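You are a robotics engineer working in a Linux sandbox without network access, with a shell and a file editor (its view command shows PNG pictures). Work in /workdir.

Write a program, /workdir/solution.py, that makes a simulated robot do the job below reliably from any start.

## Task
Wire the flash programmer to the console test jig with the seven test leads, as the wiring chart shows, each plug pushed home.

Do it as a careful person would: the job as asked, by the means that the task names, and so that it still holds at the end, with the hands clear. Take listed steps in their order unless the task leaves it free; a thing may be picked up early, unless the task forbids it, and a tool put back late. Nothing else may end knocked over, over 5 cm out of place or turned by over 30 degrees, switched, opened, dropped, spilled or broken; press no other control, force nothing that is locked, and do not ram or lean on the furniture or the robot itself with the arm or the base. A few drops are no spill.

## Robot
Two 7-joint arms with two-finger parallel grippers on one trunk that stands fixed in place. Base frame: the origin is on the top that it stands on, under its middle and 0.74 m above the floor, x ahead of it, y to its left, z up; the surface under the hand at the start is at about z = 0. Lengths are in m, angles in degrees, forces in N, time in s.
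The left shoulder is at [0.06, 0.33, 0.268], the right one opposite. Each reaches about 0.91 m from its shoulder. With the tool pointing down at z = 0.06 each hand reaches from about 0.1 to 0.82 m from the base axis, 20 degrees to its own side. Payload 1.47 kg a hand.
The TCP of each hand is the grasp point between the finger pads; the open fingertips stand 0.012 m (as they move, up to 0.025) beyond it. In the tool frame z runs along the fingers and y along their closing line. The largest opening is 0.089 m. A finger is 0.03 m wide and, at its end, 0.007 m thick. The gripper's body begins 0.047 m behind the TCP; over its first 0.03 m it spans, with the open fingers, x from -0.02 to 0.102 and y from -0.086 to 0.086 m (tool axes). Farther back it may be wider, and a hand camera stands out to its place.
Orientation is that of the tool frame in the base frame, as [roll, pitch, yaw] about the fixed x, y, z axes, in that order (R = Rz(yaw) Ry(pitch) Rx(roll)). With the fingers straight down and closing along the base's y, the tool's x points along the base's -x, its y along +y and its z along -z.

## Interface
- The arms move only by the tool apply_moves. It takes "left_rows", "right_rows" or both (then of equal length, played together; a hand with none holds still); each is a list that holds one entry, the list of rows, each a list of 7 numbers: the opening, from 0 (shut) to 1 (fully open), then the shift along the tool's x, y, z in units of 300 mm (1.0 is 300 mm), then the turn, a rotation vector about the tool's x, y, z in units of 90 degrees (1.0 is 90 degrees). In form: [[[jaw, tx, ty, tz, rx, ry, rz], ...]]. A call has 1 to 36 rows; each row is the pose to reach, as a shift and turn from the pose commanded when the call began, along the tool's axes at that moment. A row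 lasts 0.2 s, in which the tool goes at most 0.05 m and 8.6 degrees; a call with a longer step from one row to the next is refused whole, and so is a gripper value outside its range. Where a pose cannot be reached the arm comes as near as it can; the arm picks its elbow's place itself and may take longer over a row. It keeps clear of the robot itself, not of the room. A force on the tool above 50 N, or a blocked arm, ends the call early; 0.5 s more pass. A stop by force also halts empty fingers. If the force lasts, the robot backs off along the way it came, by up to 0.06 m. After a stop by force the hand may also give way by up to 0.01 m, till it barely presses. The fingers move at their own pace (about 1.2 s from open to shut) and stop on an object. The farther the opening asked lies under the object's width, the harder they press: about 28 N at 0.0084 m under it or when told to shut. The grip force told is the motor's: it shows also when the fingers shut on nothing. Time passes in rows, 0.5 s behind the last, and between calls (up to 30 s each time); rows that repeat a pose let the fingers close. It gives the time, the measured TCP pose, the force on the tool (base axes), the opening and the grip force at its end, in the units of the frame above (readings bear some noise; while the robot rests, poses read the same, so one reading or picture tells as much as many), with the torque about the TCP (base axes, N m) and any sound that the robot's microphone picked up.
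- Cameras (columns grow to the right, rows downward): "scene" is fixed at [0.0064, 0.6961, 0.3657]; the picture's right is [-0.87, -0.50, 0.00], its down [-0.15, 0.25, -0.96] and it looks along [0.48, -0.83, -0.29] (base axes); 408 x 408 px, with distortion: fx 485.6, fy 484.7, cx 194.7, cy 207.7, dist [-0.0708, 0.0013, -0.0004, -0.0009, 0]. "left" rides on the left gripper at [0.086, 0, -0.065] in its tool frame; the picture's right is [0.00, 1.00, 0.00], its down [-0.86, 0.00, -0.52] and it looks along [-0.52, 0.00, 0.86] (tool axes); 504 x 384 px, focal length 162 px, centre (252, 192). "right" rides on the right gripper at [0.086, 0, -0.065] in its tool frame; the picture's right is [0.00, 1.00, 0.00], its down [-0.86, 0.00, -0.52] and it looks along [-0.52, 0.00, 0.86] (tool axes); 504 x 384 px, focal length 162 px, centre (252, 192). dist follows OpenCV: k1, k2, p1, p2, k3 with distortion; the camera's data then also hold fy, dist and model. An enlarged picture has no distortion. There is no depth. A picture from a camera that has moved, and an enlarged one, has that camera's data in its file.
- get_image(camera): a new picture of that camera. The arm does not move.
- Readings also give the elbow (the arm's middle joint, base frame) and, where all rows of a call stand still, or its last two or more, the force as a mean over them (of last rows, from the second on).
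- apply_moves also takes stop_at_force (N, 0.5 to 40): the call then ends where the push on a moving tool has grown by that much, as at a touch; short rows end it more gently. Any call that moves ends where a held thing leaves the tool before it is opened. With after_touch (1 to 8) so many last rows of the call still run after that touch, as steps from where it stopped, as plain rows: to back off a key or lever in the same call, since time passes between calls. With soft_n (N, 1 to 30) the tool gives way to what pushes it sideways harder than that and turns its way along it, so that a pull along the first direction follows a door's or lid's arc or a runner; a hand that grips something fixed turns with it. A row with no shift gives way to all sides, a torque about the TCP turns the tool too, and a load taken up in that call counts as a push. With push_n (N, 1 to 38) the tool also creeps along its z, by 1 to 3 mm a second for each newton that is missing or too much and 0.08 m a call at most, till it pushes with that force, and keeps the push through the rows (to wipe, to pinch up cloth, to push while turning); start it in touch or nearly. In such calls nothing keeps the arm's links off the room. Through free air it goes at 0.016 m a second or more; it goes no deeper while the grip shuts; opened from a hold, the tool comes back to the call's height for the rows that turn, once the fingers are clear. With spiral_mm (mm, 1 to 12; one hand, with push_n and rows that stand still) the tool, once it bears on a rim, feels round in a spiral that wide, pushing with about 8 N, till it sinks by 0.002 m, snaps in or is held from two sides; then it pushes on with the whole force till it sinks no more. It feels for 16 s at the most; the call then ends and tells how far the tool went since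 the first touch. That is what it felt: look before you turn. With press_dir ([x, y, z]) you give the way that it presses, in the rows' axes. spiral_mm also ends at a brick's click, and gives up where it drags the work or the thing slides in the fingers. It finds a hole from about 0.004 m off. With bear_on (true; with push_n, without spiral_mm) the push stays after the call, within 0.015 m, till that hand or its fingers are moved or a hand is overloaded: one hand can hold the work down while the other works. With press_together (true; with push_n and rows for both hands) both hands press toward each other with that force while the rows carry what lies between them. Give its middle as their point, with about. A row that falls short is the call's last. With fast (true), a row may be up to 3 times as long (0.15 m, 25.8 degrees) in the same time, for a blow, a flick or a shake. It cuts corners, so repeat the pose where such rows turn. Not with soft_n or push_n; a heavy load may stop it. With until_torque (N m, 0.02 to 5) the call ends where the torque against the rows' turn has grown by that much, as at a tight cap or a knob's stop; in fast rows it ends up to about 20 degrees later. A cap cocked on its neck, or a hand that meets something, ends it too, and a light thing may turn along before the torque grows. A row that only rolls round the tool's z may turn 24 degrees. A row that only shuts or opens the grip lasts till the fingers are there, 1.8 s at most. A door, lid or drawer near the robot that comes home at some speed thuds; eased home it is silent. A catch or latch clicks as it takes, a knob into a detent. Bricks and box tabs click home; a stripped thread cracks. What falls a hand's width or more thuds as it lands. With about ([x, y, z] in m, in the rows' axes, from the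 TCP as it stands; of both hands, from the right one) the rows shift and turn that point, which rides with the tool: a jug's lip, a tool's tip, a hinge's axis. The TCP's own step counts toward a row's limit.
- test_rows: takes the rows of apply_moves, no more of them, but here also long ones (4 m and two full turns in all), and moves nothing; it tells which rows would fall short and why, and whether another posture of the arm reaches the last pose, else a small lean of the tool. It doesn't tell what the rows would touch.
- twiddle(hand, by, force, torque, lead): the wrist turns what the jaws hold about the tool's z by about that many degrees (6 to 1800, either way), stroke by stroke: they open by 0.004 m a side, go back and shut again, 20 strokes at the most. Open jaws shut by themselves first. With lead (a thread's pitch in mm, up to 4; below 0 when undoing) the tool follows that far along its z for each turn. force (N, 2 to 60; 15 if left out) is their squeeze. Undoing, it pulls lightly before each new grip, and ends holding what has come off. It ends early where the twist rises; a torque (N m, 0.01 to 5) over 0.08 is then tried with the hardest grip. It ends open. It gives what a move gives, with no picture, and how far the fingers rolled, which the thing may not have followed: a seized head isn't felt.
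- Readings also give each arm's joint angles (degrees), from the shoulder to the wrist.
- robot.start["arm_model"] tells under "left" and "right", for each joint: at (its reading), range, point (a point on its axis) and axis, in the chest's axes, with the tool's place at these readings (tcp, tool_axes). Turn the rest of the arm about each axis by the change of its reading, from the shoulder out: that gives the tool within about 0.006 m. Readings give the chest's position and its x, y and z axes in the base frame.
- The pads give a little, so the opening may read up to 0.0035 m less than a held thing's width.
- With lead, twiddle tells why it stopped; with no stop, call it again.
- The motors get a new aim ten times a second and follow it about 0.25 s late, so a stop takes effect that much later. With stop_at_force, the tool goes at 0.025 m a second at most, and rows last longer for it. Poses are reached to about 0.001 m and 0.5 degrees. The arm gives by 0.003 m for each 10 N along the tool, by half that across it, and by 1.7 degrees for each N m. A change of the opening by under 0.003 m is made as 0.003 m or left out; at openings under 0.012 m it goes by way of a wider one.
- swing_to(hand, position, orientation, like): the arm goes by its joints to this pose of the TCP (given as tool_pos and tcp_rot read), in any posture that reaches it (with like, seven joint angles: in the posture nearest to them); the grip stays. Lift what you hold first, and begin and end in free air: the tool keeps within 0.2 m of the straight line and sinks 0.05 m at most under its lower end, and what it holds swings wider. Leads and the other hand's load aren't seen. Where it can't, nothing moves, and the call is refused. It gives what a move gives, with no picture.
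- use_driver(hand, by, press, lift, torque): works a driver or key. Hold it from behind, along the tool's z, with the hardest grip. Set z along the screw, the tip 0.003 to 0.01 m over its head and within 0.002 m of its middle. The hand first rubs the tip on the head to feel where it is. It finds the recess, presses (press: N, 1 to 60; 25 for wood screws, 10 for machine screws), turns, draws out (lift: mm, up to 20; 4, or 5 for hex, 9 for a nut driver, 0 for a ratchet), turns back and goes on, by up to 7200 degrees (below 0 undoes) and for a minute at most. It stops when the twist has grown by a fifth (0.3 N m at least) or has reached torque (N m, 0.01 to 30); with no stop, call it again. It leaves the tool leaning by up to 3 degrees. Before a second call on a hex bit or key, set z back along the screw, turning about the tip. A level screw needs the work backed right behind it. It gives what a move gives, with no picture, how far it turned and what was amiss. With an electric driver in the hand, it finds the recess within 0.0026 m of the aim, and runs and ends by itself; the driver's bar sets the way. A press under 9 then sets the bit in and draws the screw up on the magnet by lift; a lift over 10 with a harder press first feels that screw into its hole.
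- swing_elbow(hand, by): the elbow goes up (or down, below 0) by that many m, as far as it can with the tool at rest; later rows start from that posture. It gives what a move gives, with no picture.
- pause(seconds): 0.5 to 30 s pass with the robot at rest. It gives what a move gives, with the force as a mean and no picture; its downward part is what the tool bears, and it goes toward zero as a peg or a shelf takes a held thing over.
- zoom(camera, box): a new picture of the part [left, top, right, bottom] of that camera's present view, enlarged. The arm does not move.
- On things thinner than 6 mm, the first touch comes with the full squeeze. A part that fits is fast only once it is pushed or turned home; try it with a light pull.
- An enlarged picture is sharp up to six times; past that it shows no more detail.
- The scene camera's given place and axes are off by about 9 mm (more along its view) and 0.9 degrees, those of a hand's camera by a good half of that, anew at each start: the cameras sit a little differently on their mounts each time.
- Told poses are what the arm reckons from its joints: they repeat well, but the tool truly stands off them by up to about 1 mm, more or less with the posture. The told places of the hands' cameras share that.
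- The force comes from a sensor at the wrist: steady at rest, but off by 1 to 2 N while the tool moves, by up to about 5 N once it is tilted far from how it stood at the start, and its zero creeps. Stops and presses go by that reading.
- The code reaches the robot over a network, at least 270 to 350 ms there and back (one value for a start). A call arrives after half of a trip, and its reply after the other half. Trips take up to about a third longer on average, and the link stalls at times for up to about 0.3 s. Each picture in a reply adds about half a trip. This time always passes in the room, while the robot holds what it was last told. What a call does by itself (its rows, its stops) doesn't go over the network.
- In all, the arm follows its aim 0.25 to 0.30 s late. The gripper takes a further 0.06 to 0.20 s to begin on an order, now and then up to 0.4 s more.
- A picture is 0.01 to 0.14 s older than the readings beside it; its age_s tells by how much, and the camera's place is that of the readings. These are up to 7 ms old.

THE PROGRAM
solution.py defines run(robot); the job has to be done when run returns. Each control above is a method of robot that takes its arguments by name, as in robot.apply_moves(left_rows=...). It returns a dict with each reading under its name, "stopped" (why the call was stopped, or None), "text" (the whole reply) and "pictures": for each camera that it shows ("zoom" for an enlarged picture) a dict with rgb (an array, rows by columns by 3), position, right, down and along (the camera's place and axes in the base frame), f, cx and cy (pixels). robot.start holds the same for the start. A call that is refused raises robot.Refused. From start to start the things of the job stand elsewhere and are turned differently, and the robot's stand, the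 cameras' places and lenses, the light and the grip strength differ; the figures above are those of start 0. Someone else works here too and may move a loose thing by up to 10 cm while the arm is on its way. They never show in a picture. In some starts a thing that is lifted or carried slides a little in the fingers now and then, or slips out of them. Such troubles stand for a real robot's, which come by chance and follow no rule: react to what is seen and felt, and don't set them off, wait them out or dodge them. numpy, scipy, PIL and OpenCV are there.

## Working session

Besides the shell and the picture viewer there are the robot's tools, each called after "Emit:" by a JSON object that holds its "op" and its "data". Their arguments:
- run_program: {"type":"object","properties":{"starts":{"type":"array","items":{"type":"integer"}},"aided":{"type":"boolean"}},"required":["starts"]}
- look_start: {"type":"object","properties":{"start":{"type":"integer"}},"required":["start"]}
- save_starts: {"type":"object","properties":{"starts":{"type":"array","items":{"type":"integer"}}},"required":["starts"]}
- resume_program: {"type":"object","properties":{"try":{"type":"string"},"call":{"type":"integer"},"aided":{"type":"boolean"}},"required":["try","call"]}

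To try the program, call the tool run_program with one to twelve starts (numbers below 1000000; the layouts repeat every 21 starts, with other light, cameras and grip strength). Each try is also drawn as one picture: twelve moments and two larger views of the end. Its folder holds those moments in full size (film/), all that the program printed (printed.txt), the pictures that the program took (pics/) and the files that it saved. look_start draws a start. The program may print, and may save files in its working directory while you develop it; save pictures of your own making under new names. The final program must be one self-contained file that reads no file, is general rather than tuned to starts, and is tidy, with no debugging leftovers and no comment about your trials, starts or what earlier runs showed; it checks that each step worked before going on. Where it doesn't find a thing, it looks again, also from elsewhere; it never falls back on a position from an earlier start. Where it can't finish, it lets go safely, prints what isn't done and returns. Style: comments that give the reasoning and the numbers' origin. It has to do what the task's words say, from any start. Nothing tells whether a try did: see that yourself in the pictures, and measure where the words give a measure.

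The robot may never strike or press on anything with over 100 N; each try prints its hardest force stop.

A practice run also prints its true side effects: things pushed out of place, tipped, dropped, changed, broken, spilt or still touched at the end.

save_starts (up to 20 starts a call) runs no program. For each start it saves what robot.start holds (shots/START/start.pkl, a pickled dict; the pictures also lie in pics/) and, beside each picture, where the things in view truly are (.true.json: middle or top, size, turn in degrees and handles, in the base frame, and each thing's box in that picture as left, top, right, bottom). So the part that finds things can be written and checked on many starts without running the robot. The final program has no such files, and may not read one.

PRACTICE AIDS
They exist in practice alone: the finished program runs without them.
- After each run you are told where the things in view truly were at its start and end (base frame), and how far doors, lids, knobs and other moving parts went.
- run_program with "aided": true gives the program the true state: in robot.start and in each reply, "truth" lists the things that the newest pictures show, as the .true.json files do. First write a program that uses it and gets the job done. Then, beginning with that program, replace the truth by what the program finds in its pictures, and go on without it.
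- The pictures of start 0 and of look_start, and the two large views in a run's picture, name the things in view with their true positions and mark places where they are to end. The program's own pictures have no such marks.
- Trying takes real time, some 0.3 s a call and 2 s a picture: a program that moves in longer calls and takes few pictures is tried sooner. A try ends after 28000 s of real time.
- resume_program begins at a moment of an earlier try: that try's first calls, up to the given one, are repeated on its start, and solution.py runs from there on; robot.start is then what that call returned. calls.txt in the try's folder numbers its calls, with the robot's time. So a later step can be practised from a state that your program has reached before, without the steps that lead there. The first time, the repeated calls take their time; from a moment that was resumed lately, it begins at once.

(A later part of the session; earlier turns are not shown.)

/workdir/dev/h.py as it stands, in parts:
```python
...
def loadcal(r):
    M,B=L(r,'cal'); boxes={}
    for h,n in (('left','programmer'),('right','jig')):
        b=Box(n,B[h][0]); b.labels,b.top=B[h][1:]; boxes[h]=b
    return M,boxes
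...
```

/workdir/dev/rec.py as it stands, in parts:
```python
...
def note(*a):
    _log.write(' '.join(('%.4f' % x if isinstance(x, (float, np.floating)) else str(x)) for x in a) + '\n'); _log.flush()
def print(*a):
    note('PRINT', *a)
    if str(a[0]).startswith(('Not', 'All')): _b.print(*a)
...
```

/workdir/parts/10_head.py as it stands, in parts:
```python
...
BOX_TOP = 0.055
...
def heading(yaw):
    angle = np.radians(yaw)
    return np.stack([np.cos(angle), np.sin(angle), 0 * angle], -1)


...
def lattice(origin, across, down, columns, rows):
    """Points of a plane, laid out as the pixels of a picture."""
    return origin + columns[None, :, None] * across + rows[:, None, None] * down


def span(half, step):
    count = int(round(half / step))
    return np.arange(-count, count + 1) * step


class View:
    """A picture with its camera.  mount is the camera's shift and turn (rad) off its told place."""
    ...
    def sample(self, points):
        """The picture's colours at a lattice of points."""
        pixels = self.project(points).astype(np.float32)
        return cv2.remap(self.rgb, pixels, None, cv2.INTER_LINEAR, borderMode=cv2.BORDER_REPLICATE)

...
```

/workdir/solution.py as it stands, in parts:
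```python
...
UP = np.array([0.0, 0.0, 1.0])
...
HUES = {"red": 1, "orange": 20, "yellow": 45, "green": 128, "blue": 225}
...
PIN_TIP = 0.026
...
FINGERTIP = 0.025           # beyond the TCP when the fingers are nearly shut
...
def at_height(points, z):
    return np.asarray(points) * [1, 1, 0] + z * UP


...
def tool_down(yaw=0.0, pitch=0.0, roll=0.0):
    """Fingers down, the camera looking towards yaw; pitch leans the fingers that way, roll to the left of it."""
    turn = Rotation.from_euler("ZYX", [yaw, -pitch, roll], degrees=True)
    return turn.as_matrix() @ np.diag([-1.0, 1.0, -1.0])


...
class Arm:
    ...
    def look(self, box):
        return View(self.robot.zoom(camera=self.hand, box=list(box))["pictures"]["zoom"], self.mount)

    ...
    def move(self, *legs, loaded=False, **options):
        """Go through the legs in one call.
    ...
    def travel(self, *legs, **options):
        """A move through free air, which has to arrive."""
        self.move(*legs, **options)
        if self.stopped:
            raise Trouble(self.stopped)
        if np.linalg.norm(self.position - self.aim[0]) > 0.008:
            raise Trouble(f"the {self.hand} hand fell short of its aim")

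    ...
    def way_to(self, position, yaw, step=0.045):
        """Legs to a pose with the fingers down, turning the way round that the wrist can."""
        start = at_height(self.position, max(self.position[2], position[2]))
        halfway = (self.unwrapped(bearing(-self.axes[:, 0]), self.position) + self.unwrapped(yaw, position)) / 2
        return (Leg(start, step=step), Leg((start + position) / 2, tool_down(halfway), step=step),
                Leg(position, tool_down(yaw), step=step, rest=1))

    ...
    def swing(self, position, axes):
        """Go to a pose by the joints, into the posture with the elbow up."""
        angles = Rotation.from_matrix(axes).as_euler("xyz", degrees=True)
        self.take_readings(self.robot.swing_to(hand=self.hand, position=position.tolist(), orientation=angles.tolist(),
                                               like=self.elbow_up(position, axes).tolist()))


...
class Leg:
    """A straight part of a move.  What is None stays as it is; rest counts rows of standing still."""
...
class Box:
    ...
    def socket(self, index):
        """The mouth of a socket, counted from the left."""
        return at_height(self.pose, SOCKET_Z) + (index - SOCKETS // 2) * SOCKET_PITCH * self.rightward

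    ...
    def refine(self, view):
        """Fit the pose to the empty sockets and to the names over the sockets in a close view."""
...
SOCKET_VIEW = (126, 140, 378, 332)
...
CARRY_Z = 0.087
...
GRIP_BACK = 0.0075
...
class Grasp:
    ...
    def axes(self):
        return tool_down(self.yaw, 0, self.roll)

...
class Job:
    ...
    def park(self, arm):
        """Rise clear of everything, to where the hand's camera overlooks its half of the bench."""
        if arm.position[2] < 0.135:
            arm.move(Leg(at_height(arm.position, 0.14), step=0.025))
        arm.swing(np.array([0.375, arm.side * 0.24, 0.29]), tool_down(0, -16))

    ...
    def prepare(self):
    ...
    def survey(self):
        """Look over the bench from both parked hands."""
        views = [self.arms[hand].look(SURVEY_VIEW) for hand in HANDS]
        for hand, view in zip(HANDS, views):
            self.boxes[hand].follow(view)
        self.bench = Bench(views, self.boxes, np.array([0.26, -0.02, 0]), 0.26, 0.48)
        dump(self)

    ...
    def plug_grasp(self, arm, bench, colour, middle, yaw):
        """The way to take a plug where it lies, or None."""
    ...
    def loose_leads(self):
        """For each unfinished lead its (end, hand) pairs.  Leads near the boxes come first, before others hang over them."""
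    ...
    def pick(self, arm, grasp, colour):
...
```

```bash
cd /workdir && tail -22 runs/011_start0/log.txt | cut -c1-260; echo; tail -18 runs/011_start12/log.txt | head -8 | cut -c1-260; ls runs/011_start0 runs/011_start0/pics | head -60
```

```text
  #43 pic 17 right [126, 140, 378, 332] cpu 0.0
refine jig [ 0.0014  0.0017 -1.1613] 4 0.3211
  #44 apply r t=75.4 real=199 cpu 0.1 [0.3865, -0.3082, 0.0519] [179.9, 0.2, -179.2] F [-0.3, 0.0, 0.0] w 0.0106 el -0.3359 j7 -175.1000 
  #45 apply r t=78.0 real=209 cpu 0.0 [0.3974, -0.3087, 0.0509] [179.9, -0.1, -179.3] F [-3.79, -1.04, -0.16] w 0.0106 el -0.3330 j7 -176.0000 
R 6 entry in 6.4 lat 0.3 z -0.2 aim [2.1166 0.3683 1.2   ] F [-3.79 -1.04 -0.16]  
  #46 apply r t=79.5 real=213 cpu 0.0 [0.4049, -0.3088, 0.0512] [-180.0, -0.5, -179.3] F [-9.3, -1.19, 0.93] w 0.0106 el -0.3359 j7 -174.9000 ['heard: snap']
R 6 brisk in 13.9 lat 0.6 z 0.1 aim [5.1207 0.311  1.7   ] F [-9.3  -1.19  0.93] snap 
  #47 apply r t=81.2 real=218 cpu 0.0 [0.383, -0.3075, 0.0513] [179.6, 0.6, -179.1] F [5.1, 5.2, -6.0] w 0.0106 el -0.3519 j7 -170.8000 
R 6 out in -8.0 lat -1.1 z 0.2 aim [-3.0965 -1.718  -0.1   ] F [ 5.1  5.2 -6. ]  
  #48 pic 18 right [199, 204, 305, 284] cpu 0.0
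  #49 apply r t=84.1 real=233 cpu 0.0 [0.3756, -0.2205, 0.0874] [-179.4, -0.6, -179.3] F [-0.1, -0.2, 0.1] w 0.0000 el -0.3530 j7 -155.3000 ['stopped in row 9 (right hand): the held thing left the tool; the commanded pose is now the measured one']
Traceback (most recent call last):
  File "solution.py", line 1243, in run
    try: _run(_Rec(robot))
         ~~~~^^^^^^^^^^^^^
  File "solution.py", line 1190, in run
    arm.travel(*arm.way_to(at_height(tcp(-0.012), CARRY_Z), box.yaw, step=0.02))
    ~~~~~~~~~~^^^^^^^^^^^^^^^^^^^^^^^^^^^^^^^^^^^^^^^^^^^^^^^^^^^^^^^^^^^^^^^^^^
  File "solution.py", line 252, in travel
    raise Trouble(self.stopped)
<run_path>.Trouble: stopped in row 9 (right hand): the held thing left the tool; the commanded pose is now the measured one


R 6 5 in 13.2 lat 0.2 z 0.0 aim [ 4.3491 -0.1862  2.2739] F [-8.72  0.69  0.16]  
  #60 apply r t=100.9 real=270 cpu 0.0 [0.3995, -0.2839, 0.051] [-179.9, -0.6, 175.6] F [-8.13, 0.05, 1.65] w 0.0107 el -0.3249 j7 -167.7000 ['heard: snap']
R 6 6 in 14.9 lat 0.4 z -0.1 aim [4.1442 0.093  1.6609] F [-8.13  0.05  1.65] snap 
  #61 apply r t=102.5 real=275 cpu 0.0 [0.3779, -0.2804, 0.0506] [179.9, 0.5, 175.6] F [5.4, 2.1, -4.5] w 0.0107 el -0.3279 j7 -166.7000 
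R 6 out in -6.9 lat -1.3 z -0.5 aim [-3.3188 -1.4873  0.4   ] F [ 5.4  2.1 -4.5]  
  #62 pic 19 right [199, 204, 305, 284] cpu 0.0
  #63 apply r t=105.8 real=294 cpu 0.0 [0.377, -0.1928, 0.0874] [-179.9, -0.5, 175.4] F [0.1, 0.2, 0.1] w 0.0000 el -0.3220 j7 -153.6000 ['stopped in row 9 (right hand): the held thing left the tool; the commanded pose is now the measured one']
Traceback (most recent call last):
runs/011_start0:
cal.pkl
calls.txt
film
film.png
log.txt
pics
printed.txt
solution.py
surveys.pkl

runs/011_start0/pics:
000_left.json
000_left.png
000_right.json
000_right.png
000_scene.json
000_scene.png
005_zoom.json
005_zoom.png
007_zoom.json
007_zoom.png
009_zoom.json
009_zoom.png
012_zoom.json
012_zoom.png
015_zoom.json
015_zoom.png
018_zoom.json
018_zoom.png
021_zoom.json
021_zoom.png
023_zoom.json
023_zoom.png
026_zoom.json
026_zoom.png
028_zoom.json
028_zoom.png
031_zoom.json
031_zoom.png
033_zoom.json
033_zoom.png
034_zoom.json
034_zoom.png
037_zoom.json
037_zoom.png
039_zoom.json
039_zoom.png
045_zoom.json
045_zoom.png
051_zoom.json
051_zoom.png
054_zoom.json
054_zoom.png
060_zoom.json
060_zoom.png
```

```bash
cd /workdir && cat > dev/t3.py <<'EOF'

def run(robot):
    j=Job(robot); j.prepare(); j.survey()
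    key=int(np.argmin([abs(robot.start['left_tool_pos'][0]-x)+abs(robot.start['left_tool_pos'][1]-y) for x,y in KEYS]))
    hand=['right','left'][key%2]
    arm=j.arms[hand]; box=j.boxes[hand]
    opts=[(e,j.plug_grasp(arm,j.bench,e.colour,e.position,e.yaw)) for lead in j.loose_leads() for e,h in lead if h==hand and e.seen]
    opts=[(e,g) for e,g in opts if g and g.flat and not g.roll]
    e,g=[o for o in opts if o[0].colour in HUES][0]
    j.pick(arm,g,e.colour); note('MODE',hand,g)
    MODES=[(None,22,2,2),(None,22,0.5,2),(3,22,2,2),(3,26,3,0),(3,26,1.5,0),(None,30,3,0)]
    for n in range(12):
        index=(0,6)[n%2]; mode=(n//2+key)%6
        def tcp(pin_in, rise=0.0):
            return box.socket(index) + (pin_in - PIN_TIP - GRIP_BACK) * box.inward + (g.depth + rise) * UP
        arm.travel(*arm.way_to(at_height(tcp(-0.012), CARRY_Z), box.yaw, step=0.04))
        box.refine(arm.look(SOCKET_VIEW))
        arm.move(Leg(at_height(tcp(-0.006),CARRY_Z-0.003),tool_down(box.yaw)),Leg(tcp(-0.005, 0.0005),step=0.02,rest=1))
        arm.move(Leg(tcp(0.0085, 0.001), step=0.003, rest=1), stop_at_force=9)
        def rep(t): note('R',index,'m',mode,t,'in %.1f'%((arm.position - tcp(0)) @ box.inward*1000),'lat %.1f'%((arm.position - tcp(0)) @ box.rightward*1000),'z %.1f'%((arm.position - tcp(0))[2]*1000),'F',np.round(arm.force,1),arm.heard,arm.stopped or '')
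        rep('entry')
        if (arm.position - tcp(0)) @ box.inward<0.003: break
        line=arm.position-((arm.position - tcp(0)) @ box.inward)*box.inward
        back,aim,dz,hold=MODES[mode]
        snapped=False
        for attempt in range(3):
            legs=[Leg(line+back/1000*box.inward,rest=1)] if back else []
            arm.move(*legs,Leg(line+aim/1000*box.inward+dz/1000*UP,rest=hold),Leg(line+0.0155*box.inward+0.0005*UP,rest=2),loaded=True); rep('push%d'%attempt)
            if 'snap' in arm.heard: snapped=True; break
            arm.move(Leg(arm.position-0.004*box.inward,rest=1),loaded=True)
            line=line+0.004*box.inward
        here=arm.position
        if snapped:
            arm.move(Leg(here-0.002*box.inward-0.001*UP,rest=2),loaded=True); rep('tug')
        arm.move(Leg(here-0.001*UP,rest=1),Leg(here-0.04*box.inward-0.003*UP),loaded=True); rep('out')
        if snapped and 'pop' not in ''.join(j.sounds[-1:]):
            arm.move(Leg(here,step=0.005),Leg(here-0.003*UP,rest=1),Leg(here-0.044*box.inward-0.005*UP),loaded=True); rep('out2')
KEYS= [(0.3641, 0.1437), (0.4433, 0.132), (0.5387, 0.0855), (0.374, 0.1164), (0.3811, 0.0897), (0.3696, 0.1286)]
EOF
cat parts/*.py dev/t3.py dev/rec.py > solution.py && python -m py_compile solution.py
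```

```text
(no output)
```

Emit:
{"op": "run_program", "data": {"starts": [3,14,0,2,12,10]}}

```text
start 3: the program crashed; ended at 135 s after 77 calls; force stops 1, the hardest at 54 N; side effects: yellow lead b is still touched; yellow lead is still touched; picture: runs/012_start3/film.png
truly, at the start (base frame, m): black test lead middle [0.255, 0.069, 0.002]; black test plug middle [0.226, 0.297, 0.006], turned 123.0 degrees; black test plug middle [0.297, -0.157, 0.006], turned 46.0 degrees; red test lead middle [0.17, -0.088, 0.002]; red test plug middle [0.182, 0.142, 0.006], turned 80.0 degrees; red test plug middle [0.16, -0.317, 0.006], turned 70.0 degrees; orange test lead middle [0.354, -0.034, 0.002]; orange test plug middle [0.364, 0.196, 0.006], turned 84.0 degrees; orange test plug middle [0.344, -0.264, 0.006], turned 98.0 degrees; yellow test lead middle [0.274, -0.151, 0.002]; yellow test plug middle [0.214, 0.07, 0.006], turned 99.0 degrees; yellow test plug middle [0.338, -0.371, 0.006], turned -81.0 degrees; green test lead middle [0.102, 0.026, 0.002]; green test plug middle [0.179, -0.191, 0.006], turned 111.0 degrees; blue test lead middle [0.319, -0.06, 0.003]; blue test plug middle [0.324, 0.17, 0.006], turned -155.0 degrees
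truly, at the end (base frame, m): black test lead middle [0.252, 0.074, 0.002]; black test plug middle [0.226, 0.301, 0.006], turned 95.0 degrees; black test plug middle [0.3, -0.148, 0.006], turned -55.0 degrees; red test lead middle [0.17, -0.088, 0.002]; red test plug middle [0.182, 0.142, 0.006], turned 80.0 degrees; red test plug middle [0.16, -0.317, 0.006], turned 70.0 degrees; orange test lead middle [0.35, -0.023, 0.002]; orange test plug middle [0.364, 0.206, 0.006], turned 65.0 degrees; orange test plug middle [0.329, -0.251, 0.006], turned -96.0 degrees; yellow test lead middle [0.246, -0.106, 0.01]; yellow test plug middle [0.208, 0.087, 0.006], turned 29.0 degrees; yellow test plug middle [0.315, -0.15, 0.035], turned -143.0 degrees; green test lead middle [0.102, 0.026, 0.002]; green test plug middle [0.035, 0.246, 0.006], turned 149.0 degrees; green test plug middle [0.179, -0.191, 0.006], turned 111.0 degrees; blue test lead middle [0.293, -0.063, 0.005]
Traceback (most recent call last):
  File "solution.py", line 1243, in run
    try: _run(_Rec(robot))
         ~~~~^^^^^^^^^^^^^
  File "solution.py", line 1189, in run
    arm.travel(*arm.way_to(at_height(tcp(-0.012), CARRY_Z), box.yaw, step=0.04))
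    ~~~~~~~~~~^^^^^^^^^^^^^^^^^^^^^^^^^^^^^^^^^^^^^^^^^^^^^^^^^^^^^^^^^^^^^^^^^^
  File "solution.py", line 252, in travel
    raise Trouble(self.stopped)
<run_path>.Trouble: stopped in row 8 (right hand): the force on the tool passed its limit at 54 N (the readings are from after the stop); the commanded pose is now the measured one

start 14: the program ran to its end; ended at 131 s after 69 calls; force stops 0; side effects: orange lead a is still touched; picture: runs/012_start14/film.png
truly, at the start (base frame, m): black test lead middle [0.288, -0.085, 0.002]; black test plug middle [0.289, 0.145, 0.006], turned 103.0 degrees; black test plug middle [0.287, -0.315, 0.006], turned 72.0 degrees; red test lead middle [0.202, -0.15, 0.003]; red test plug middle [0.202, 0.077, 0.007], turned -4.0 degrees; red test plug middle [0.208, -0.378, 0.006], turned 151.0 degrees; orange test lead middle [0.309, -0.001, 0.003]; orange test plug middle [0.26, 0.224, 0.006], turned -36.0 degrees; orange test plug middle [0.371, -0.223, 0.006], turned 111.0 degrees; yellow test lead middle [0.202, -0.069, 0.003]; yellow test plug middle [0.193, 0.16, 0.006], turned -55.0 degrees; yellow test plug middle [0.217, -0.296, 0.006], turned 101.0 degrees; blue test lead middle [0.348, -0.118, 0.002]; blue test plug middle [0.364, 0.111, 0.006], turned 98.0 degrees; blue test plug middle [0.331, -0.348, 0.006], turned 53.0 degrees; white test lead middle [0.255, -0.076, 0.002]
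truly, at the end (base frame, m): black test lead middle [0.287, -0.085, 0.003]; black test plug middle [0.29, 0.145, 0.006], turned 152.0 degrees; black test plug middle [0.287, -0.315, 0.006], turned 31.0 degrees; red test lead middle [0.202, -0.15, 0.003]; red test plug middle [0.202, 0.077, 0.007], turned -4.0 degrees; red test plug middle [0.208, -0.378, 0.006], turned 151.0 degrees; orange test lead middle [0.313, -0.044, 0.015]; orange test plug middle [0.387, -0.034, 0.031], turned 178.0 degrees; orange test plug middle [0.36, -0.221, 0.007], turned 18.0 degrees; yellow test lead middle [0.202, -0.069, 0.003]; yellow test plug middle [0.193, 0.16, 0.006], turned -55.0 degrees; yellow test plug middle [0.217, -0.296, 0.006], turned 101.0 degrees; green test lead middle [0.12, -0.062, 0.002]; green test plug middle [0.085, 0.165, 0.006], turned 117.0 degrees; green test plug middle [0.155, -0.29, 0.006], turned 103.0 degrees; blue test lead middle [0.348, -0.118, 0.003]

start 0: the program ran to its end; ended at 104 s after 58 calls; force stops 0; side effects: blue lead b is still touched; picture: runs/012_start0/film.png
truly, at the start (base frame, m): black test lead middle [0.336, -0.068, 0.002]; black test plug middle [0.335, 0.162, 0.006], turned 96.0 degrees; black test plug middle [0.335, -0.298, 0.006], turned 73.0 degrees; red test lead middle [0.223, 0.019, 0.003]; red test plug middle [0.285, 0.241, 0.006], turned 34.0 degrees; orange test lead middle [0.4, -0.096, 0.002]; orange test plug middle [0.407, 0.134, 0.006], turned 85.0 degrees; orange test plug middle [0.392, -0.326, 0.006], turned 99.0 degrees; yellow test lead middle [0.286, -0.173, 0.002]; yellow test plug middle [0.317, 0.055, 0.006], turned 61.0 degrees; yellow test plug middle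 [0.256, -0.401, 0.006], turned 83.0 degrees; green test lead middle [0.201, -0.125, 0.002]; green test plug middle [0.21, 0.101, 0.006], turned 106.0 degrees; blue test lead middle [0.366, -0.102, 0.002]; blue test plug middle [0.368, 0.128, 0.006], turned 102.0 degrees; blue test plug middle [0.363, -0.332, 0.006], turned 83.0 degrees
truly, at the end (base frame, m): black test lead middle [0.335, -0.068, 0.002]; black test plug middle [0.335, 0.162, 0.006], turned 92.0 degrees; black test plug middle [0.334, -0.298, 0.006], turned 81.0 degrees; red test lead middle [0.223, 0.019, 0.003]; red test plug middle [0.285, 0.241, 0.006], turned 34.0 degrees; orange test lead middle [0.4, -0.096, 0.002]; orange test plug middle [0.407, 0.134, 0.006], turned 85.0 degrees; orange test plug middle [0.392, -0.326, 0.006], turned 99.0 degrees; yellow test lead middle [0.276, -0.171, 0.002]; yellow test plug middle [0.317, 0.054, 0.006], turned 59.0 degrees; green test lead middle [0.201, -0.125, 0.002]; green test plug middle [0.21, 0.101, 0.006], turned 106.0 degrees; blue test lead middle [0.305, -0.098, 0.008]; blue test plug middle [0.356, 0.077, 0.006], turned 98.0 degrees; blue test plug middle [0.405, -0.132, 0.031], turned -1.0 degrees; white test lead middle [0.248, -0.08, 0.002]

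start 2: the program ran to its end; ended at 64 s after 36 calls; force stops 0; side effects: orange lead a is still touched; picture: runs/012_start2/film.png
truly, at the start (base frame, m): black test lead middle [0.314, -0.01, 0.002]; black test plug middle [0.303, 0.22, 0.006], turned 97.0 degrees; black test plug middle [0.324, -0.24, 0.006], turned 76.0 degrees; red test lead middle [0.195, 0.013, 0.002]; red test plug middle [0.155, 0.233, 0.006], turned 109.0 degrees; red test plug middle [0.238, -0.21, 0.006], turned 99.0 degrees; orange test lead middle [0.416, -0.149, 0.003]; orange test plug middle [0.4, 0.08, 0.006], turned 94.0 degrees; orange test plug middle [0.431, -0.379, 0.006], turned 117.0 degrees; yellow test lead middle [0.275, -0.119, 0.002]; yellow test plug middle [0.272, 0.11, 0.006], turned 80.0 degrees; yellow test plug middle [0.272, -0.348, 0.006], turned 83.0 degrees; green test lead middle [0.17, -0.038, 0.003]; green test plug middle [0.191, 0.189, 0.006], turned 82.0 degrees; green test plug middle [0.153, -0.266, 0.006], turned 85.0 degrees; blue test lead middle [0.393, -0.052, 0.002]
truly, at the end (base frame, m): black test lead middle [0.314, -0.01, 0.002]; black test plug middle [0.303, 0.22, 0.006], turned 97.0 degrees; black test plug middle [0.324, -0.24, 0.006], turned 76.0 degrees; red test lead middle [0.195, 0.013, 0.002]; red test plug middle [0.155, 0.233, 0.006], turned 109.0 degrees; red test plug middle [0.238, -0.21, 0.006], turned 99.0 degrees; orange test lead middle [0.377, -0.03, 0.008]; orange test plug middle [0.432, 0.145, 0.029], turned -80.0 degrees; orange test plug middle [0.412, -0.253, 0.006], turned 3.0 degrees; yellow test lead middle [0.275, -0.119, 0.002]; yellow test plug middle [0.272, 0.11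, 0.006], turned 80.0 degrees; yellow test plug middle [0.272, -0.348, 0.006], turned 83.0 degrees; green test lead middle [0.17, -0.038, 0.003]; green test plug middle [0.191, 0.189, 0.006], turned 82.0 degrees; green test plug middle [0.153, -0.266, 0.006], turned 85.0 degrees; blue test lead middle [0.392, -0.053, 0.002]

start 12: the program crashed; ended at 149 s after 88 calls; force stops 0; side effects: test jig was pushed out of place; red lead b is still touched; picture: runs/012_start12/film.png
truly, at the start (base frame, m): black test lead middle [0.334, -0.068, 0.003]; black test plug middle [0.335, 0.163, 0.006], turned -91.0 degrees; black test plug middle [0.335, -0.298, 0.006], turned 92.0 degrees; red test lead middle [0.344, -0.174, 0.004]; red test plug middle [0.436, 0.022, 0.006], turned 49.0 degrees; red test plug middle [0.298, -0.395, 0.006], turned 113.0 degrees; orange test lead middle [0.393, -0.084, 0.002]; orange test plug middle [0.383, 0.145, 0.006], turned 97.0 degrees; orange test plug middle [0.395, -0.314, 0.006], turned 103.0 degrees; yellow test lead middle [0.252, -0.058, 0.002]; yellow test plug middle [0.243, 0.172, 0.006], turned 71.0 degrees; yellow test plug middle [0.262, -0.288, 0.006], turned 94.0 degrees; green test lead middle [0.165, -0.035, 0.002]; green test plug middle [0.207, -0.261, 0.006], turned 105.0 degrees; blue test lead middle [0.373, 0.008, 0.002]; blue test plug middle [0.405, 0.227, 0.006], turned 72.0 degrees
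truly, at the end (base frame, m): black test lead middle [0.331, -0.067, 0.004]; black test plug middle [0.335, 0.162, 0.006], turned 121.0 degrees; black test plug middle [0.334, -0.297, 0.006], turned 84.0 degrees; red test lead middle [0.352, -0.153, 0.016]; red test plug middle [0.447, 0.038, 0.006], turned 66.0 degrees; red test plug middle [0.385, -0.28, 0.063], turned 158.0 degrees; orange test lead middle [0.393, -0.084, 0.003]; orange test plug middle [0.383, 0.145, 0.006], turned 94.0 degrees; orange test plug middle [0.395, -0.314, 0.006], turned 97.0 degrees; yellow test lead middle [0.252, -0.058, 0.002]; yellow test plug middle [0.243, 0.172, 0.006], turned 71.0 degrees; yellow test plug middle [0.262, -0.288, 0.006], turned 94.0 degrees; green test lead middle [0.165, -0.035, 0.002]; green test plug middle [0.207, -0.261, 0.006], turned 105.0 degrees; blue test lead middle [0.374, 0.007, 0.002]; blue test plug middle [0.405, 0.227, 0.006], turned 75.0 degrees
Traceback (most recent call last):
  File "solution.py", line 1243, in run
    try: _run(_Rec(robot))
         ~~~~^^^^^^^^^^^^^
  File "solution.py", line 1189, in run
    arm.travel(*arm.way_to(at_height(tcp(-0.012), CARRY_Z), box.yaw, step=0.04))
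    ~~~~~~~~~~^^^^^^^^^^^^^^^^^^^^^^^^^^^^^^^^^^^^^^^^^^^^^^^^^^^^^^^^^^^^^^^^^^
  File "solution.py", line 254, in travel
    raise Trouble(f"the {self.hand} hand fell short of its aim")
<run_path>.Trouble: the right hand fell short of its aim

start 10: the program crashed; ended at 105 s after 61 calls; force stops 1, the hardest at 59 N; side effects: orange lead a is still touched; picture: runs/012_start10/film.png
truly, at the start (base frame, m): black test lead middle [0.406, -0.16, 0.002]; black test plug middle [0.429, 0.069, 0.006], turned 89.0 degrees; black test plug middle [0.382, -0.388, 0.006], turned 68.0 degrees; red test lead middle [0.262, -0.001, 0.003]; red test plug middle [0.292, 0.225, 0.006], turned 110.0 degrees; red test plug middle [0.228, -0.227, 0.006], turned 22.0 degrees; orange test lead middle [0.401, -0.008, 0.002]; orange test plug middle [0.415, 0.222, 0.006], turned 83.0 degrees; orange test plug middle [0.387, -0.237, 0.006], turned 97.0 degrees; yellow test lead middle [0.267, -0.114, 0.003]; yellow test plug middle [0.238, 0.113, 0.012], turned -28.0 degrees; yellow test plug middle [0.268, -0.343, 0.006], turned 152.0 degrees; green test lead middle [0.225, -0.081, 0.002]; green test plug middle [0.24, 0.148, 0.006], turned -94.0 degrees; green test plug middle [0.209, -0.311, 0.006], turned -40.0 degrees; blue test lead middle [0.343, -0.112, 0.002]
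truly, at the end (base frame, m): black test lead middle [0.414, -0.167, 0.002]; black test plug middle [0.412, 0.058, 0.006], turned 7.0 degrees; black test plug middle [0.381, -0.392, 0.006], turned 80.0 degrees; red test lead middle [0.247, 0.002, 0.004]; red test plug middle [0.292, 0.226, 0.006], turned 162.0 degrees; red test plug middle [0.228, -0.227, 0.006], turned 15.0 degrees; orange test lead middle [0.314, -0.049, 0.013]; orange test plug middle [0.384, 0.068, 0.044], turned -30.0 degrees; orange test plug middle [0.389, -0.234, 0.006], turned 17.0 degrees; yellow test lead middle [0.257, -0.114, 0.003]; yellow test plug middle [0.243, 0.113, 0.01], turned -11.0 degrees; yellow test plug middle [0.268, -0.343, 0.006], turned 169.0 degrees; green test lead middle [0.224, -0.081, 0.002]; green test plug middle [0.24, 0.148, 0.006], turned -86.0 degrees; green test plug middle [0.209, -0.311, 0.006], turned -76.0 degrees; blue test lead middle [0.343, -0.112, 0.002]
Traceback (most recent call last):
  File "solution.py", line 1243, in run
    try: _run(_Rec(robot))
         ~~~~^^^^^^^^^^^^^
  File "solution.py", line 1189, in run
    arm.travel(*arm.way_to(at_height(tcp(-0.012), CARRY_Z), box.yaw, step=0.04))
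    ~~~~~~~~~~^^^^^^^^^^^^^^^^^^^^^^^^^^^^^^^^^^^^^^^^^^^^^^^^^^^^^^^^^^^^^^^^^^
  File "solution.py", line 252, in travel
    raise Trouble(self.stopped)
<run_path>.Trouble: stopped in row 7 (left hand): the force on the tool passed its limit at 59 N (the readings are from after the stop); the commanded pose is now the measured one
```

```bash
cd /workdir && for s in 3 14 0 2 12 10; do echo "== $s"; grep -h "^R " runs/012_start$s/log.txt | cut -c3-100 | sed 's/  */ /g'; done
```

```text
== 3
0 m 0 entry in 5.9 lat 0.1 z 0.4 F [-6.1 1.1 0.7] 
0 m 0 push0 in 16.2 lat -1.3 z 0.3 F [ 0.3 4. -4.1] 
0 m 0 push1 in 19.7 lat -1.9 z -0.1 F [ 2.5 4.8 -4.4] 
0 m 0 push2 in 23.8 lat -1.8 z -0.2 F [ 1.7 4.3 -4.1] 
0 m 0 out in -17.4 lat -0.7 z -3.7 F [ 0.3 -0.3 -0.1] 
6 m 0 entry in 7.4 lat 0.2 z 0.1 F [-2.5 0.6 -1.3] 
6 m 0 push0 in 16.3 lat 1.6 z -0.3 F [ 2.2 -3.8 -3.3] 
6 m 0 push1 in 20.1 lat 2.0 z -0.6 F [ 1.4 -5. -2.7] 
6 m 0 push2 in 23.8 lat 2.8 z -0.5 F [-0.5 -5.2 -1.4] 
6 m 0 out in -17.1 lat 3.2 z -4.5 F [-0.3 0.1 -0.3] 
0 m 1 entry in 5.6 lat 0.1 z -1.0 F [-5.2 1. -1.8] 
0 m 1 push0 in 17.4 lat -1.3 z -1.5 F [ 2.6 3.3 -4.6] 
0 m 1 push1 in 20.7 lat -1.2 z -1.4 F [ 2.8 3.1 -4. ] 
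0 m 1 push2 in 24.3 lat -1.5 z -1.2 F [ 2. 4.2 -4.1] 
0 m 1 out in -16.9 lat -0.9 z -4.9 F [ 0. -0.2 -0.1] 
6 m 1 entry in 5.9 lat 0.8 z -1.4 F [-4.3 2.4 -2.5] 
6 m 1 push0 in 16.8 lat 2.1 z -2.6 F [ 3.4 -2.8 -3.7] 
6 m 1 push1 in 19.9 lat 2.3 z -2.8 F [ 1.8 -2.9 -4.6] 
6 m 1 push2 in 23.0 lat 2.5 z -2.5 F [ 1.4 -3.8 -4.3] 
6 m 1 out in -12.2 lat 0.8 z -2.9 F [ 9. -1.3 1.9] 
== 14
0 m 1 entry in 5.1 lat 0.3 z -0.6 F [-6.4 -0.9 -0.9] 
0 m 1 push0 in 14.2 lat -0.4 z -1.8 F [-2.9 2.2 -0.1] 
0 m 1 push1 in 17.5 lat -1.0 z -1.9 F [-3.2 2.8 0.1] 
0 m 1 push2 in 21.0 lat -1.3 z -1.9 F [-4.5 3.5 -0.6] 
0 m 1 out in -19.6 lat -1.8 z -4.5 F [ 0. 0.3 -0.5] 
6 m 1 entry in 5.2 lat -0.0 z -1.2 F [-4.7 -0.2 -2.6] 
6 m 1 push0 in 15.0 lat 1.8 z -1.8 F [-0.3 -3.6 -3.4] 
6 m 1 push1 in 19.5 lat 1.8 z -1.9 F [ 1.3 -5.2 -4.1] 
6 m 1 push2 in 23.5 lat 2.4 z -1.6 F [ 0.2 -5.6 -3.8] 
6 m 1 out in -18.3 lat 1.6 z -5.1 F [ 0. 0.1 -0.5] 
0 m 2 entry in 6.0 lat -0.1 z -1.7 F [-4.4 -1.8 -2.8] 
0 m 2 push0 in 17.9 lat -1.5 z -2.4 F [ 3. 2.5 -4.4] 
0 m 2 push1 in 21.7 lat -1.8 z -2.6 F [ 2.8 3. -4.3] 
0 m 2 push2 in 24.6 lat -2.4 z -2.6 F [ 1.6 3.8 -5. ] 
0 m 2 out in -15.2 lat -1.6 z -5.3 F [-0.2 0. -1.2] 
6 m 2 entry in 2.2 lat 0.5 z 0.3 F [-0.2 0.3 -0.4] stopped in row 6 (left hand): the force on th
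== 0
0 m 2 entry in 7.8 lat 0.8 z -0.3 F [-3. -0.1 -0.7] 
0 m 2 push0 in 15.6 lat -0.2 z -0.5 F [-2.1 2.1 -0.4] 
0 m 2 push1 in 19.2 lat -0.8 z -1.1 F [-0.4 4.1 -3.3] 
0 m 2 push2 in 22.3 lat -0.4 z -1.6 F [ 0.6 3.4 -4.1] 
0 m 2 out in -19.3 lat -0.1 z -4.7 F [0. 0.1 0.2] 
6 m 2 entry in 5.4 lat 0.7 z -1.6 F [-5.7 0.2 -0.7] 
6 m 2 push0 in 16.5 lat 2.3 z -2.7 F [ 2.9 -2.5 -4.6] 
6 m 2 push1 in 20.6 lat 2.8 z -2.8 F [ 2.2 -4.1 -4.6] 
6 m 2 push2 in 23.4 lat 2.7 z -3.3 F [ 1.4 -4.3 -5.4] 
6 m 2 out in -18.5 lat 3.5 z -7.2 F [ 0.1 0. -0.3] 
0 m 3 entry in 1.5 lat 0.6 z -0.1 F [-0.2 0.1 0. ] stopped in row 6 (right hand): the force on 
== 2
0 m 3 entry in 1.7 lat 0.1 z 0.9 F [-0.1 0.1 -0.6] stopped in row 6 (left hand): the force on th
== 12
0 m 4 entry in 5.5 lat -0.6 z 0.0 F [-6.1 1.1 0.8] 
0 m 4 push0 in 16.3 lat -1.6 z -0.3 F [ 1.6 3. -4. ] 
0 m 4 push1 in 19.0 lat -2.5 z -0.5 F [ 0.8 5.2 -4.1] 
0 m 4 push2 in 23.6 lat -1.9 z -0.7 F [ 1.8 4.8 -4.3] 
0 m 4 out in -17.2 lat -2.1 z -3.5 F [ 0. 0.1 -0.3] 
6 m 4 entry in 5.5 lat 0.3 z -0.3 F [-4.8 2.4 -1.2] 
6 m 4 push0 in 16.6 lat 1.6 z -1.4 F [ 1.4 -2.1 -4. ] 
6 m 4 push1 in 20.0 lat 2.2 z -1.6 F [ 1. -4.1 -5.2] 
6 m 4 push2 in 23.3 lat 2.4 z -2.1 F [ 0.5 -4.2 -5. ] 
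6 m 4 out in -17.6 lat 2.8 z -5.3 F [ 0.2 0.2 -0.4] 
0 m 5 entry in 4.9 lat -1.0 z -1.7 F [-4.5 2.7 -3.3] 
0 m 5 push0 in 16.9 lat -1.3 z -2.3 F [ 3. 2.8 -4.5] 
0 m 5 push1 in 20.5 lat -1.2 z -2.5 F [ 3.5 2.4 -4.5] 
0 m 5 push2 in 25.0 lat -1.6 z -2.7 F [ 3.5 2.2 -4. ] 
0 m 5 out in -16.4 lat -0.5 z -5.6 F [ 0.1 0.2 -0.1] 
6 m 5 entry in 5.7 lat 0.8 z -1.9 F [-4.7 0.1 -4.1] 
6 m 5 push0 in 16.8 lat 1.7 z -2.9 F [ 3.1 -2.4 -5.4] 
6 m 5 push1 in 21.8 lat 2.5 z -2.7 F [ 2.7 -3.3 -3.1] 
6 m 5 push2 in 25.6 lat 2.6 z -2.7 F [ 2.4 -4.5 -3. ] 
6 m 5 out in -14.4 lat 2.8 z -6.3 F [-0.1 -0.1 -0.1] 
0 m 0 entry in 5.5 lat -0.6 z -1.8 F [-4.4 2.2 -3.3] 
0 m 0 push0 in 16.6 lat -2.2 z -2.8 F [ 3.2 2.5 -4. ] 
0 m 0 push1 in 20.2 lat -2.4 z -2.9 F [ 2.7 3.9 -4.3] 
0 m 0 push2 in 23.1 lat -2.6 z -2.6 F [ 1.3 4.6 -3.9] 
0 m 0 out in -13.6 lat -2.4 z -3.0 F [ 7.1 -2.2 2.1] 
== 10
0 m 5 entry in 5.2 lat -0.1 z 0.1 F [-6.3 0.3 1.4] 
0 m 5 push0 in 17.4 lat -0.8 z -0.4 F [ 4.8 1.5 -4.8] snap 
0 m 5 tug in 17.4 lat -0.8 z -0.5 F [ 2.4 1.3 -0.3] 
0 m 5 out in -22.2 lat -0.5 z -3.8 F [-0.4 0.1 0.1] pop 
6 m 5 entry in 5.7 lat 0.3 z -0.2 F [-4.6 -0.2 0.4] 
6 m 5 push0 in 16.4 lat 0.9 z -0.4 F [ 2. -4.2 -3.6] 
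6 m 5 push1 in 20.5 lat 1.7 z -0.3 F [ 1.9 -4.6 -4. ] 
6 m 5 push2 in 23.3 lat 2.1 z -0.5 F [ 1.3 -4.5 -3.8] 
6 m 5 out in -17.4 lat 1.7 z -3.9 F [-0.2 0.1 -0.3] 
0 m 0 entry in 5.8 lat -0.1 z -0.5 F [-6.3 -1.1 1.1] 
0 m 0 push0 in 17.4 lat -1.0 z -0.5 F [ 1.9 1.9 -2.1] 
0 m 0 push1 in 20.8 lat -1.0 z -0.5 F [ 1.1 1.5 -0.9] snap 
0 m 0 tug in 20.7 lat -1.1 z -0.6 F [2.1 0.8 0.7] 
0 m 0 out in -13.4 lat 0.6 z -1.0 F [9.3 0.2 0.1] 
0 m 0 out2 in -18.3 lat 0.8 z -3.1 F [ 9.1 -1.2 -1. ] 
```

```bash
cd /workdir && ls runs/012_start0/film runs/012_start2/film; python -c "
from PIL import Image
import glob
for f in sorted(glob.glob('runs/012_start2/film/*'))[-3:]: print(f,Image.open(f).size)
print(Image.open('runs/012_start2/film.png').size)"
```

```text
runs/012_start0/film:
00_0s.png
01_12s.png
02_18s.png
03_28s.png
04_39s.png
05_49s.png
06_60s.png
07_67s.png
08_77s.png
09_90s.png
10_95s.png
11_104s.png

runs/012_start2/film:
00_0s.png
01_6s.png
02_11s.png
03_17s.png
04_22s.png
05_27s.png
06_33s.png
07_39s.png
08_49s.png
09_56s.png
10_62s.png
11_64s.png
runs/012_start2/film/09_56s.png (640, 400)
runs/012_start2/film/10_62s.png (640, 400)
runs/012_start2/film/11_64s.png (640, 400)
(1280, 1000)
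```

View /workdir/runs/012_start0/film.png

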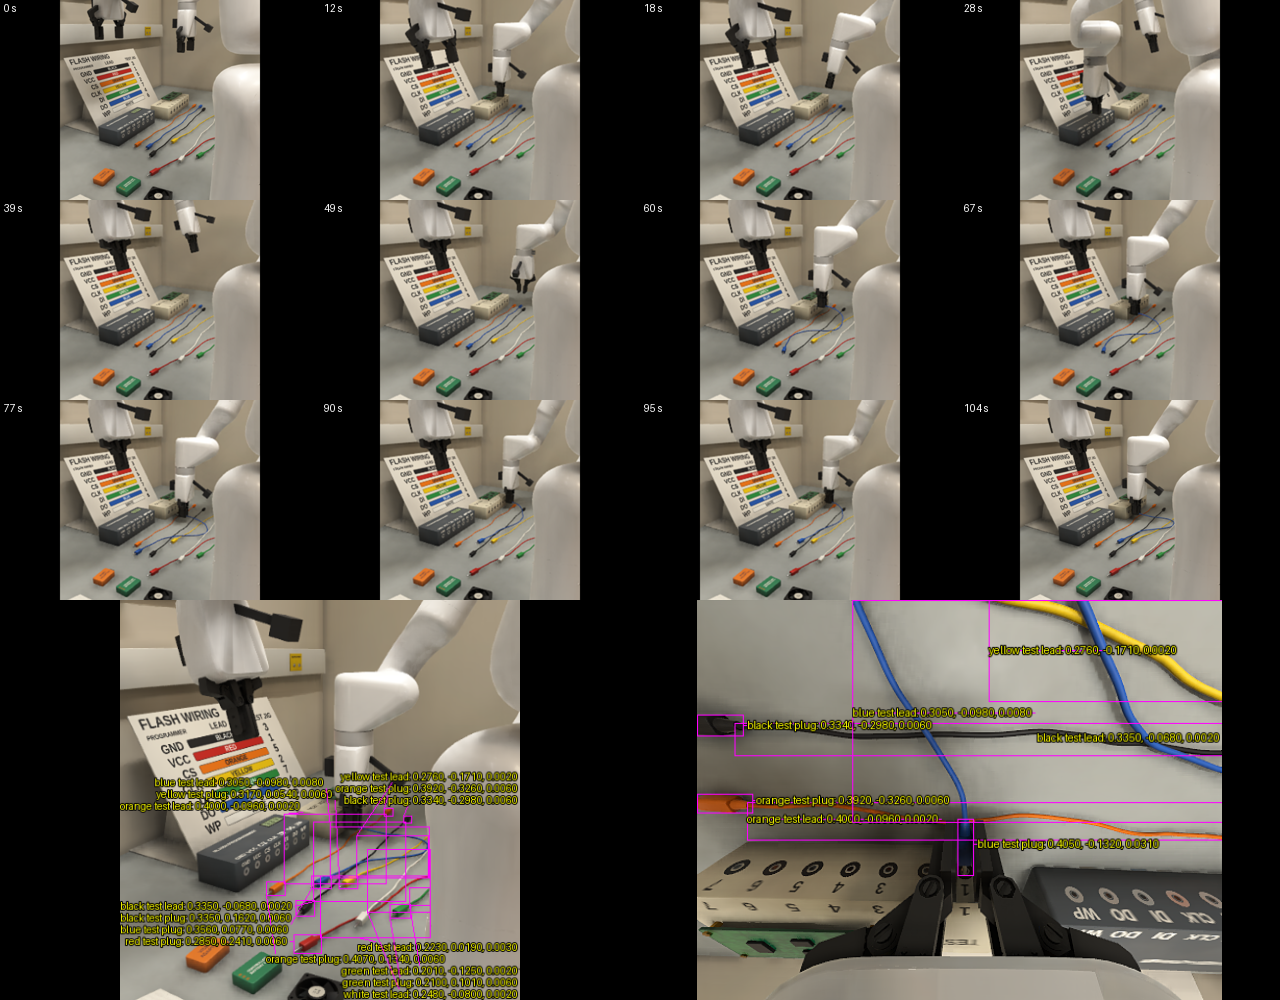

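```bash
cd /workdir && cat > dev/e5.py <<'EOF'
from dev.h import *
ims=[]
for r in ('011_start0','011_start2'):
    M,boxes=loadcal(r)
    for k,h in ((11,'left'),(12,'right'),(10,'left')):
        v=View(P(r,k),M[h])
        mid=(boxes['left'].socket(3)+boxes['right'].socket(3))/2
        pts=lattice(at_height(mid,BOX_TOP)+0.06*heading(0),heading(-90),heading(180),span(0.3,0.0005),span(0.085,0.0005))
        if k!=11: ims.append(v.sample(pts))
    print(boxes['left'].pose,boxes['right'].pose)
cv2.imwrite('view/tops.png',np.vstack(ims)[...,::-1])
EOF
python -m dev.e5
```

```text
[0.455  0.055  0.0429] [ 0.4212 -0.2197  2.2418]
[0.4546 0.0551 0.0258] [ 0.4435 -0.1985  1.0315]
```

View /workdir/view/tops.png

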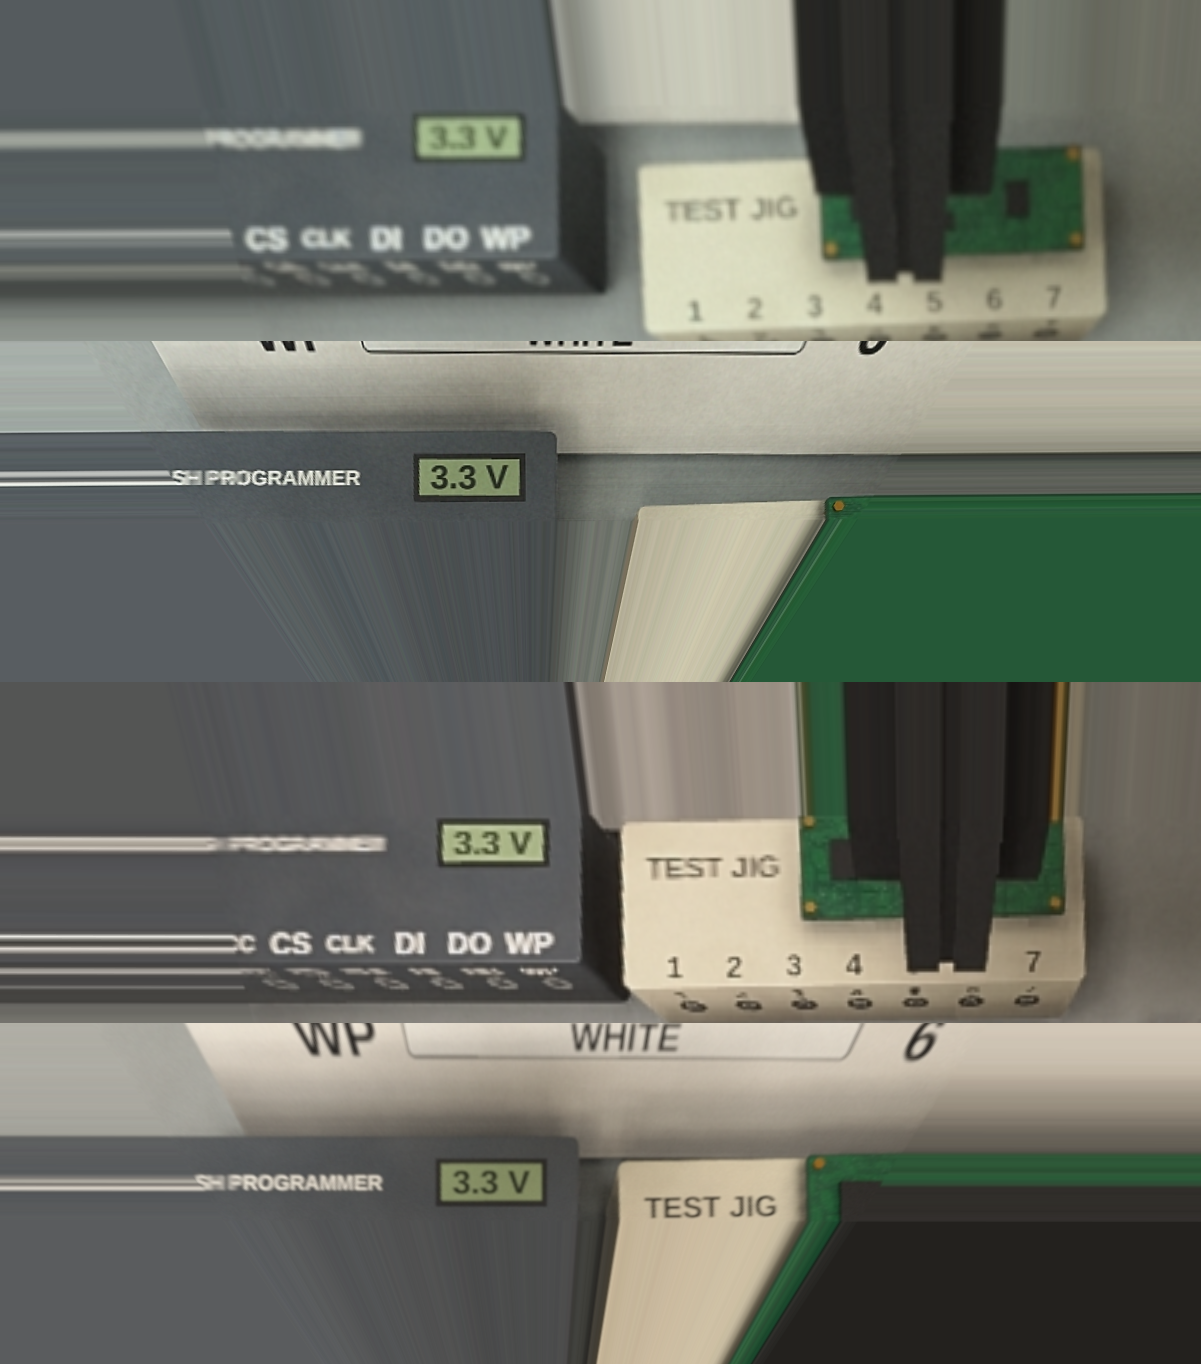

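```bash
cd /workdir && cat > dev/t4.py <<'EOF'

def run(robot):
    j=Job(robot)
    L,R=j.arms['left'],j.arms['right']
    for a in (L,R): j.park(a); a.move(Leg(opening=0.0 if a is R else 0.011,rest=2))
    tcp=np.array([0.40,0.03,0.16])
    L.swing(tcp,tool_down(0))
    def rows(arm,poses):
        return [[np.r_[0,(p-arm.position)@arm.axes/0.3,Rotation.from_matrix(arm.axes.T@t).as_rotvec(degrees=True)/90].tolist() for p,t in poses]]
    for th in (20,30,40,50):
      for yaw in (0,30,60,90,130,170):
        for xh in (0.04,0.07):
          for ph in (0,12):
            ax=Rotation.from_euler('XY',[th,ph],degrees=True).as_matrix()@tool_down(yaw)
            poses=[(tcp+[0.02+xh,-dy,0.004]-FINGERTIP*ax[:,2],ax) for dy in [0.22]+list(np.arange(0.14,-0.031,-0.005))]
            try: r=robot.test_rows(right_rows=rows(R,poses)); note('T',th,yaw,xh,ph,repr(r['text']))
            except robot.Refused as e: note('T',th,yaw,xh,ph,'refused',e)
    robot.zoom(camera='scene',box=[100,40,330,270])
    R.swing(np.array([0.45,-0.27,0.22]),tool_down(85,50))
    R.look((126,40,378,232))
    L.swing(tcp,tool_down(90))
    R.look((126,40,378,232))
    robot.zoom(camera='scene',box=[100,40,330,270])
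EOF
cat parts/*.py dev/t4.py dev/rec.py > solution.py && python -m py_compile solution.py
```

```text
(no output)
```

Emit:
{"op": "run_program", "data": {"starts": [0]}}

```text
start 0: the program ran to its end; ended at 54 s after 107 calls; force stops 0; side effects: none; picture: runs/013_start0/film.png
truly, at the start (base frame, m): black test lead middle [0.336, -0.068, 0.002]; black test plug middle [0.335, 0.162, 0.006], turned 96.0 degrees; black test plug middle [0.335, -0.298, 0.006], turned 73.0 degrees; red test lead middle [0.223, 0.019, 0.003]; red test plug middle [0.285, 0.241, 0.006], turned 34.0 degrees; orange test lead middle [0.4, -0.096, 0.002]; orange test plug middle [0.407, 0.134, 0.006], turned 85.0 degrees; orange test plug middle [0.392, -0.326, 0.006], turned 99.0 degrees; yellow test lead middle [0.286, -0.173, 0.002]; yellow test plug middle [0.317, 0.055, 0.006], turned 61.0 degrees; yellow test plug middle [0.256, -0.401, 0.006], turned 83.0 degrees; green test lead middle [0.201, -0.125, 0.002]; green test plug middle [0.21, 0.101, 0.006], turned 106.0 degrees; blue test lead middle [0.366, -0.102, 0.002]; blue test plug middle [0.368, 0.128, 0.006], turned 102.0 degrees; blue test plug middle [0.363, -0.332, 0.006], turned 83.0 degrees
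truly, at the end (base frame, m): black test lead middle [0.336, -0.068, 0.002]; black test plug middle [0.335, 0.162, 0.006], turned 96.0 degrees; black test plug middle [0.335, -0.298, 0.006], turned 73.0 degrees; red test lead middle [0.223, 0.019, 0.003]; red test plug middle [0.285, 0.241, 0.006], turned 34.0 degrees; red test plug middle [0.17, -0.203, 0.006], turned 130.0 degrees; orange test lead middle [0.4, -0.096, 0.002]; orange test plug middle [0.407, 0.134, 0.006], turned 85.0 degrees; orange test plug middle [0.392, -0.326, 0.006], turned 99.0 degrees; yellow test lead middle [0.286, -0.173, 0.002]; yellow test plug middle [0.317, 0.055, 0.006], turned 61.0 degrees; green test lead middle [0.201, -0.125, 0.002]; green test plug middle [0.21, 0.101, 0.006], turned 106.0 degrees; blue test lead middle [0.366, -0.102, 0.002]; blue test plug middle [0.368, 0.128, 0.006], turned 102.0 degrees; blue test plug middle [0.363, -0.332, 0.006], turned 83.0 degrees
```

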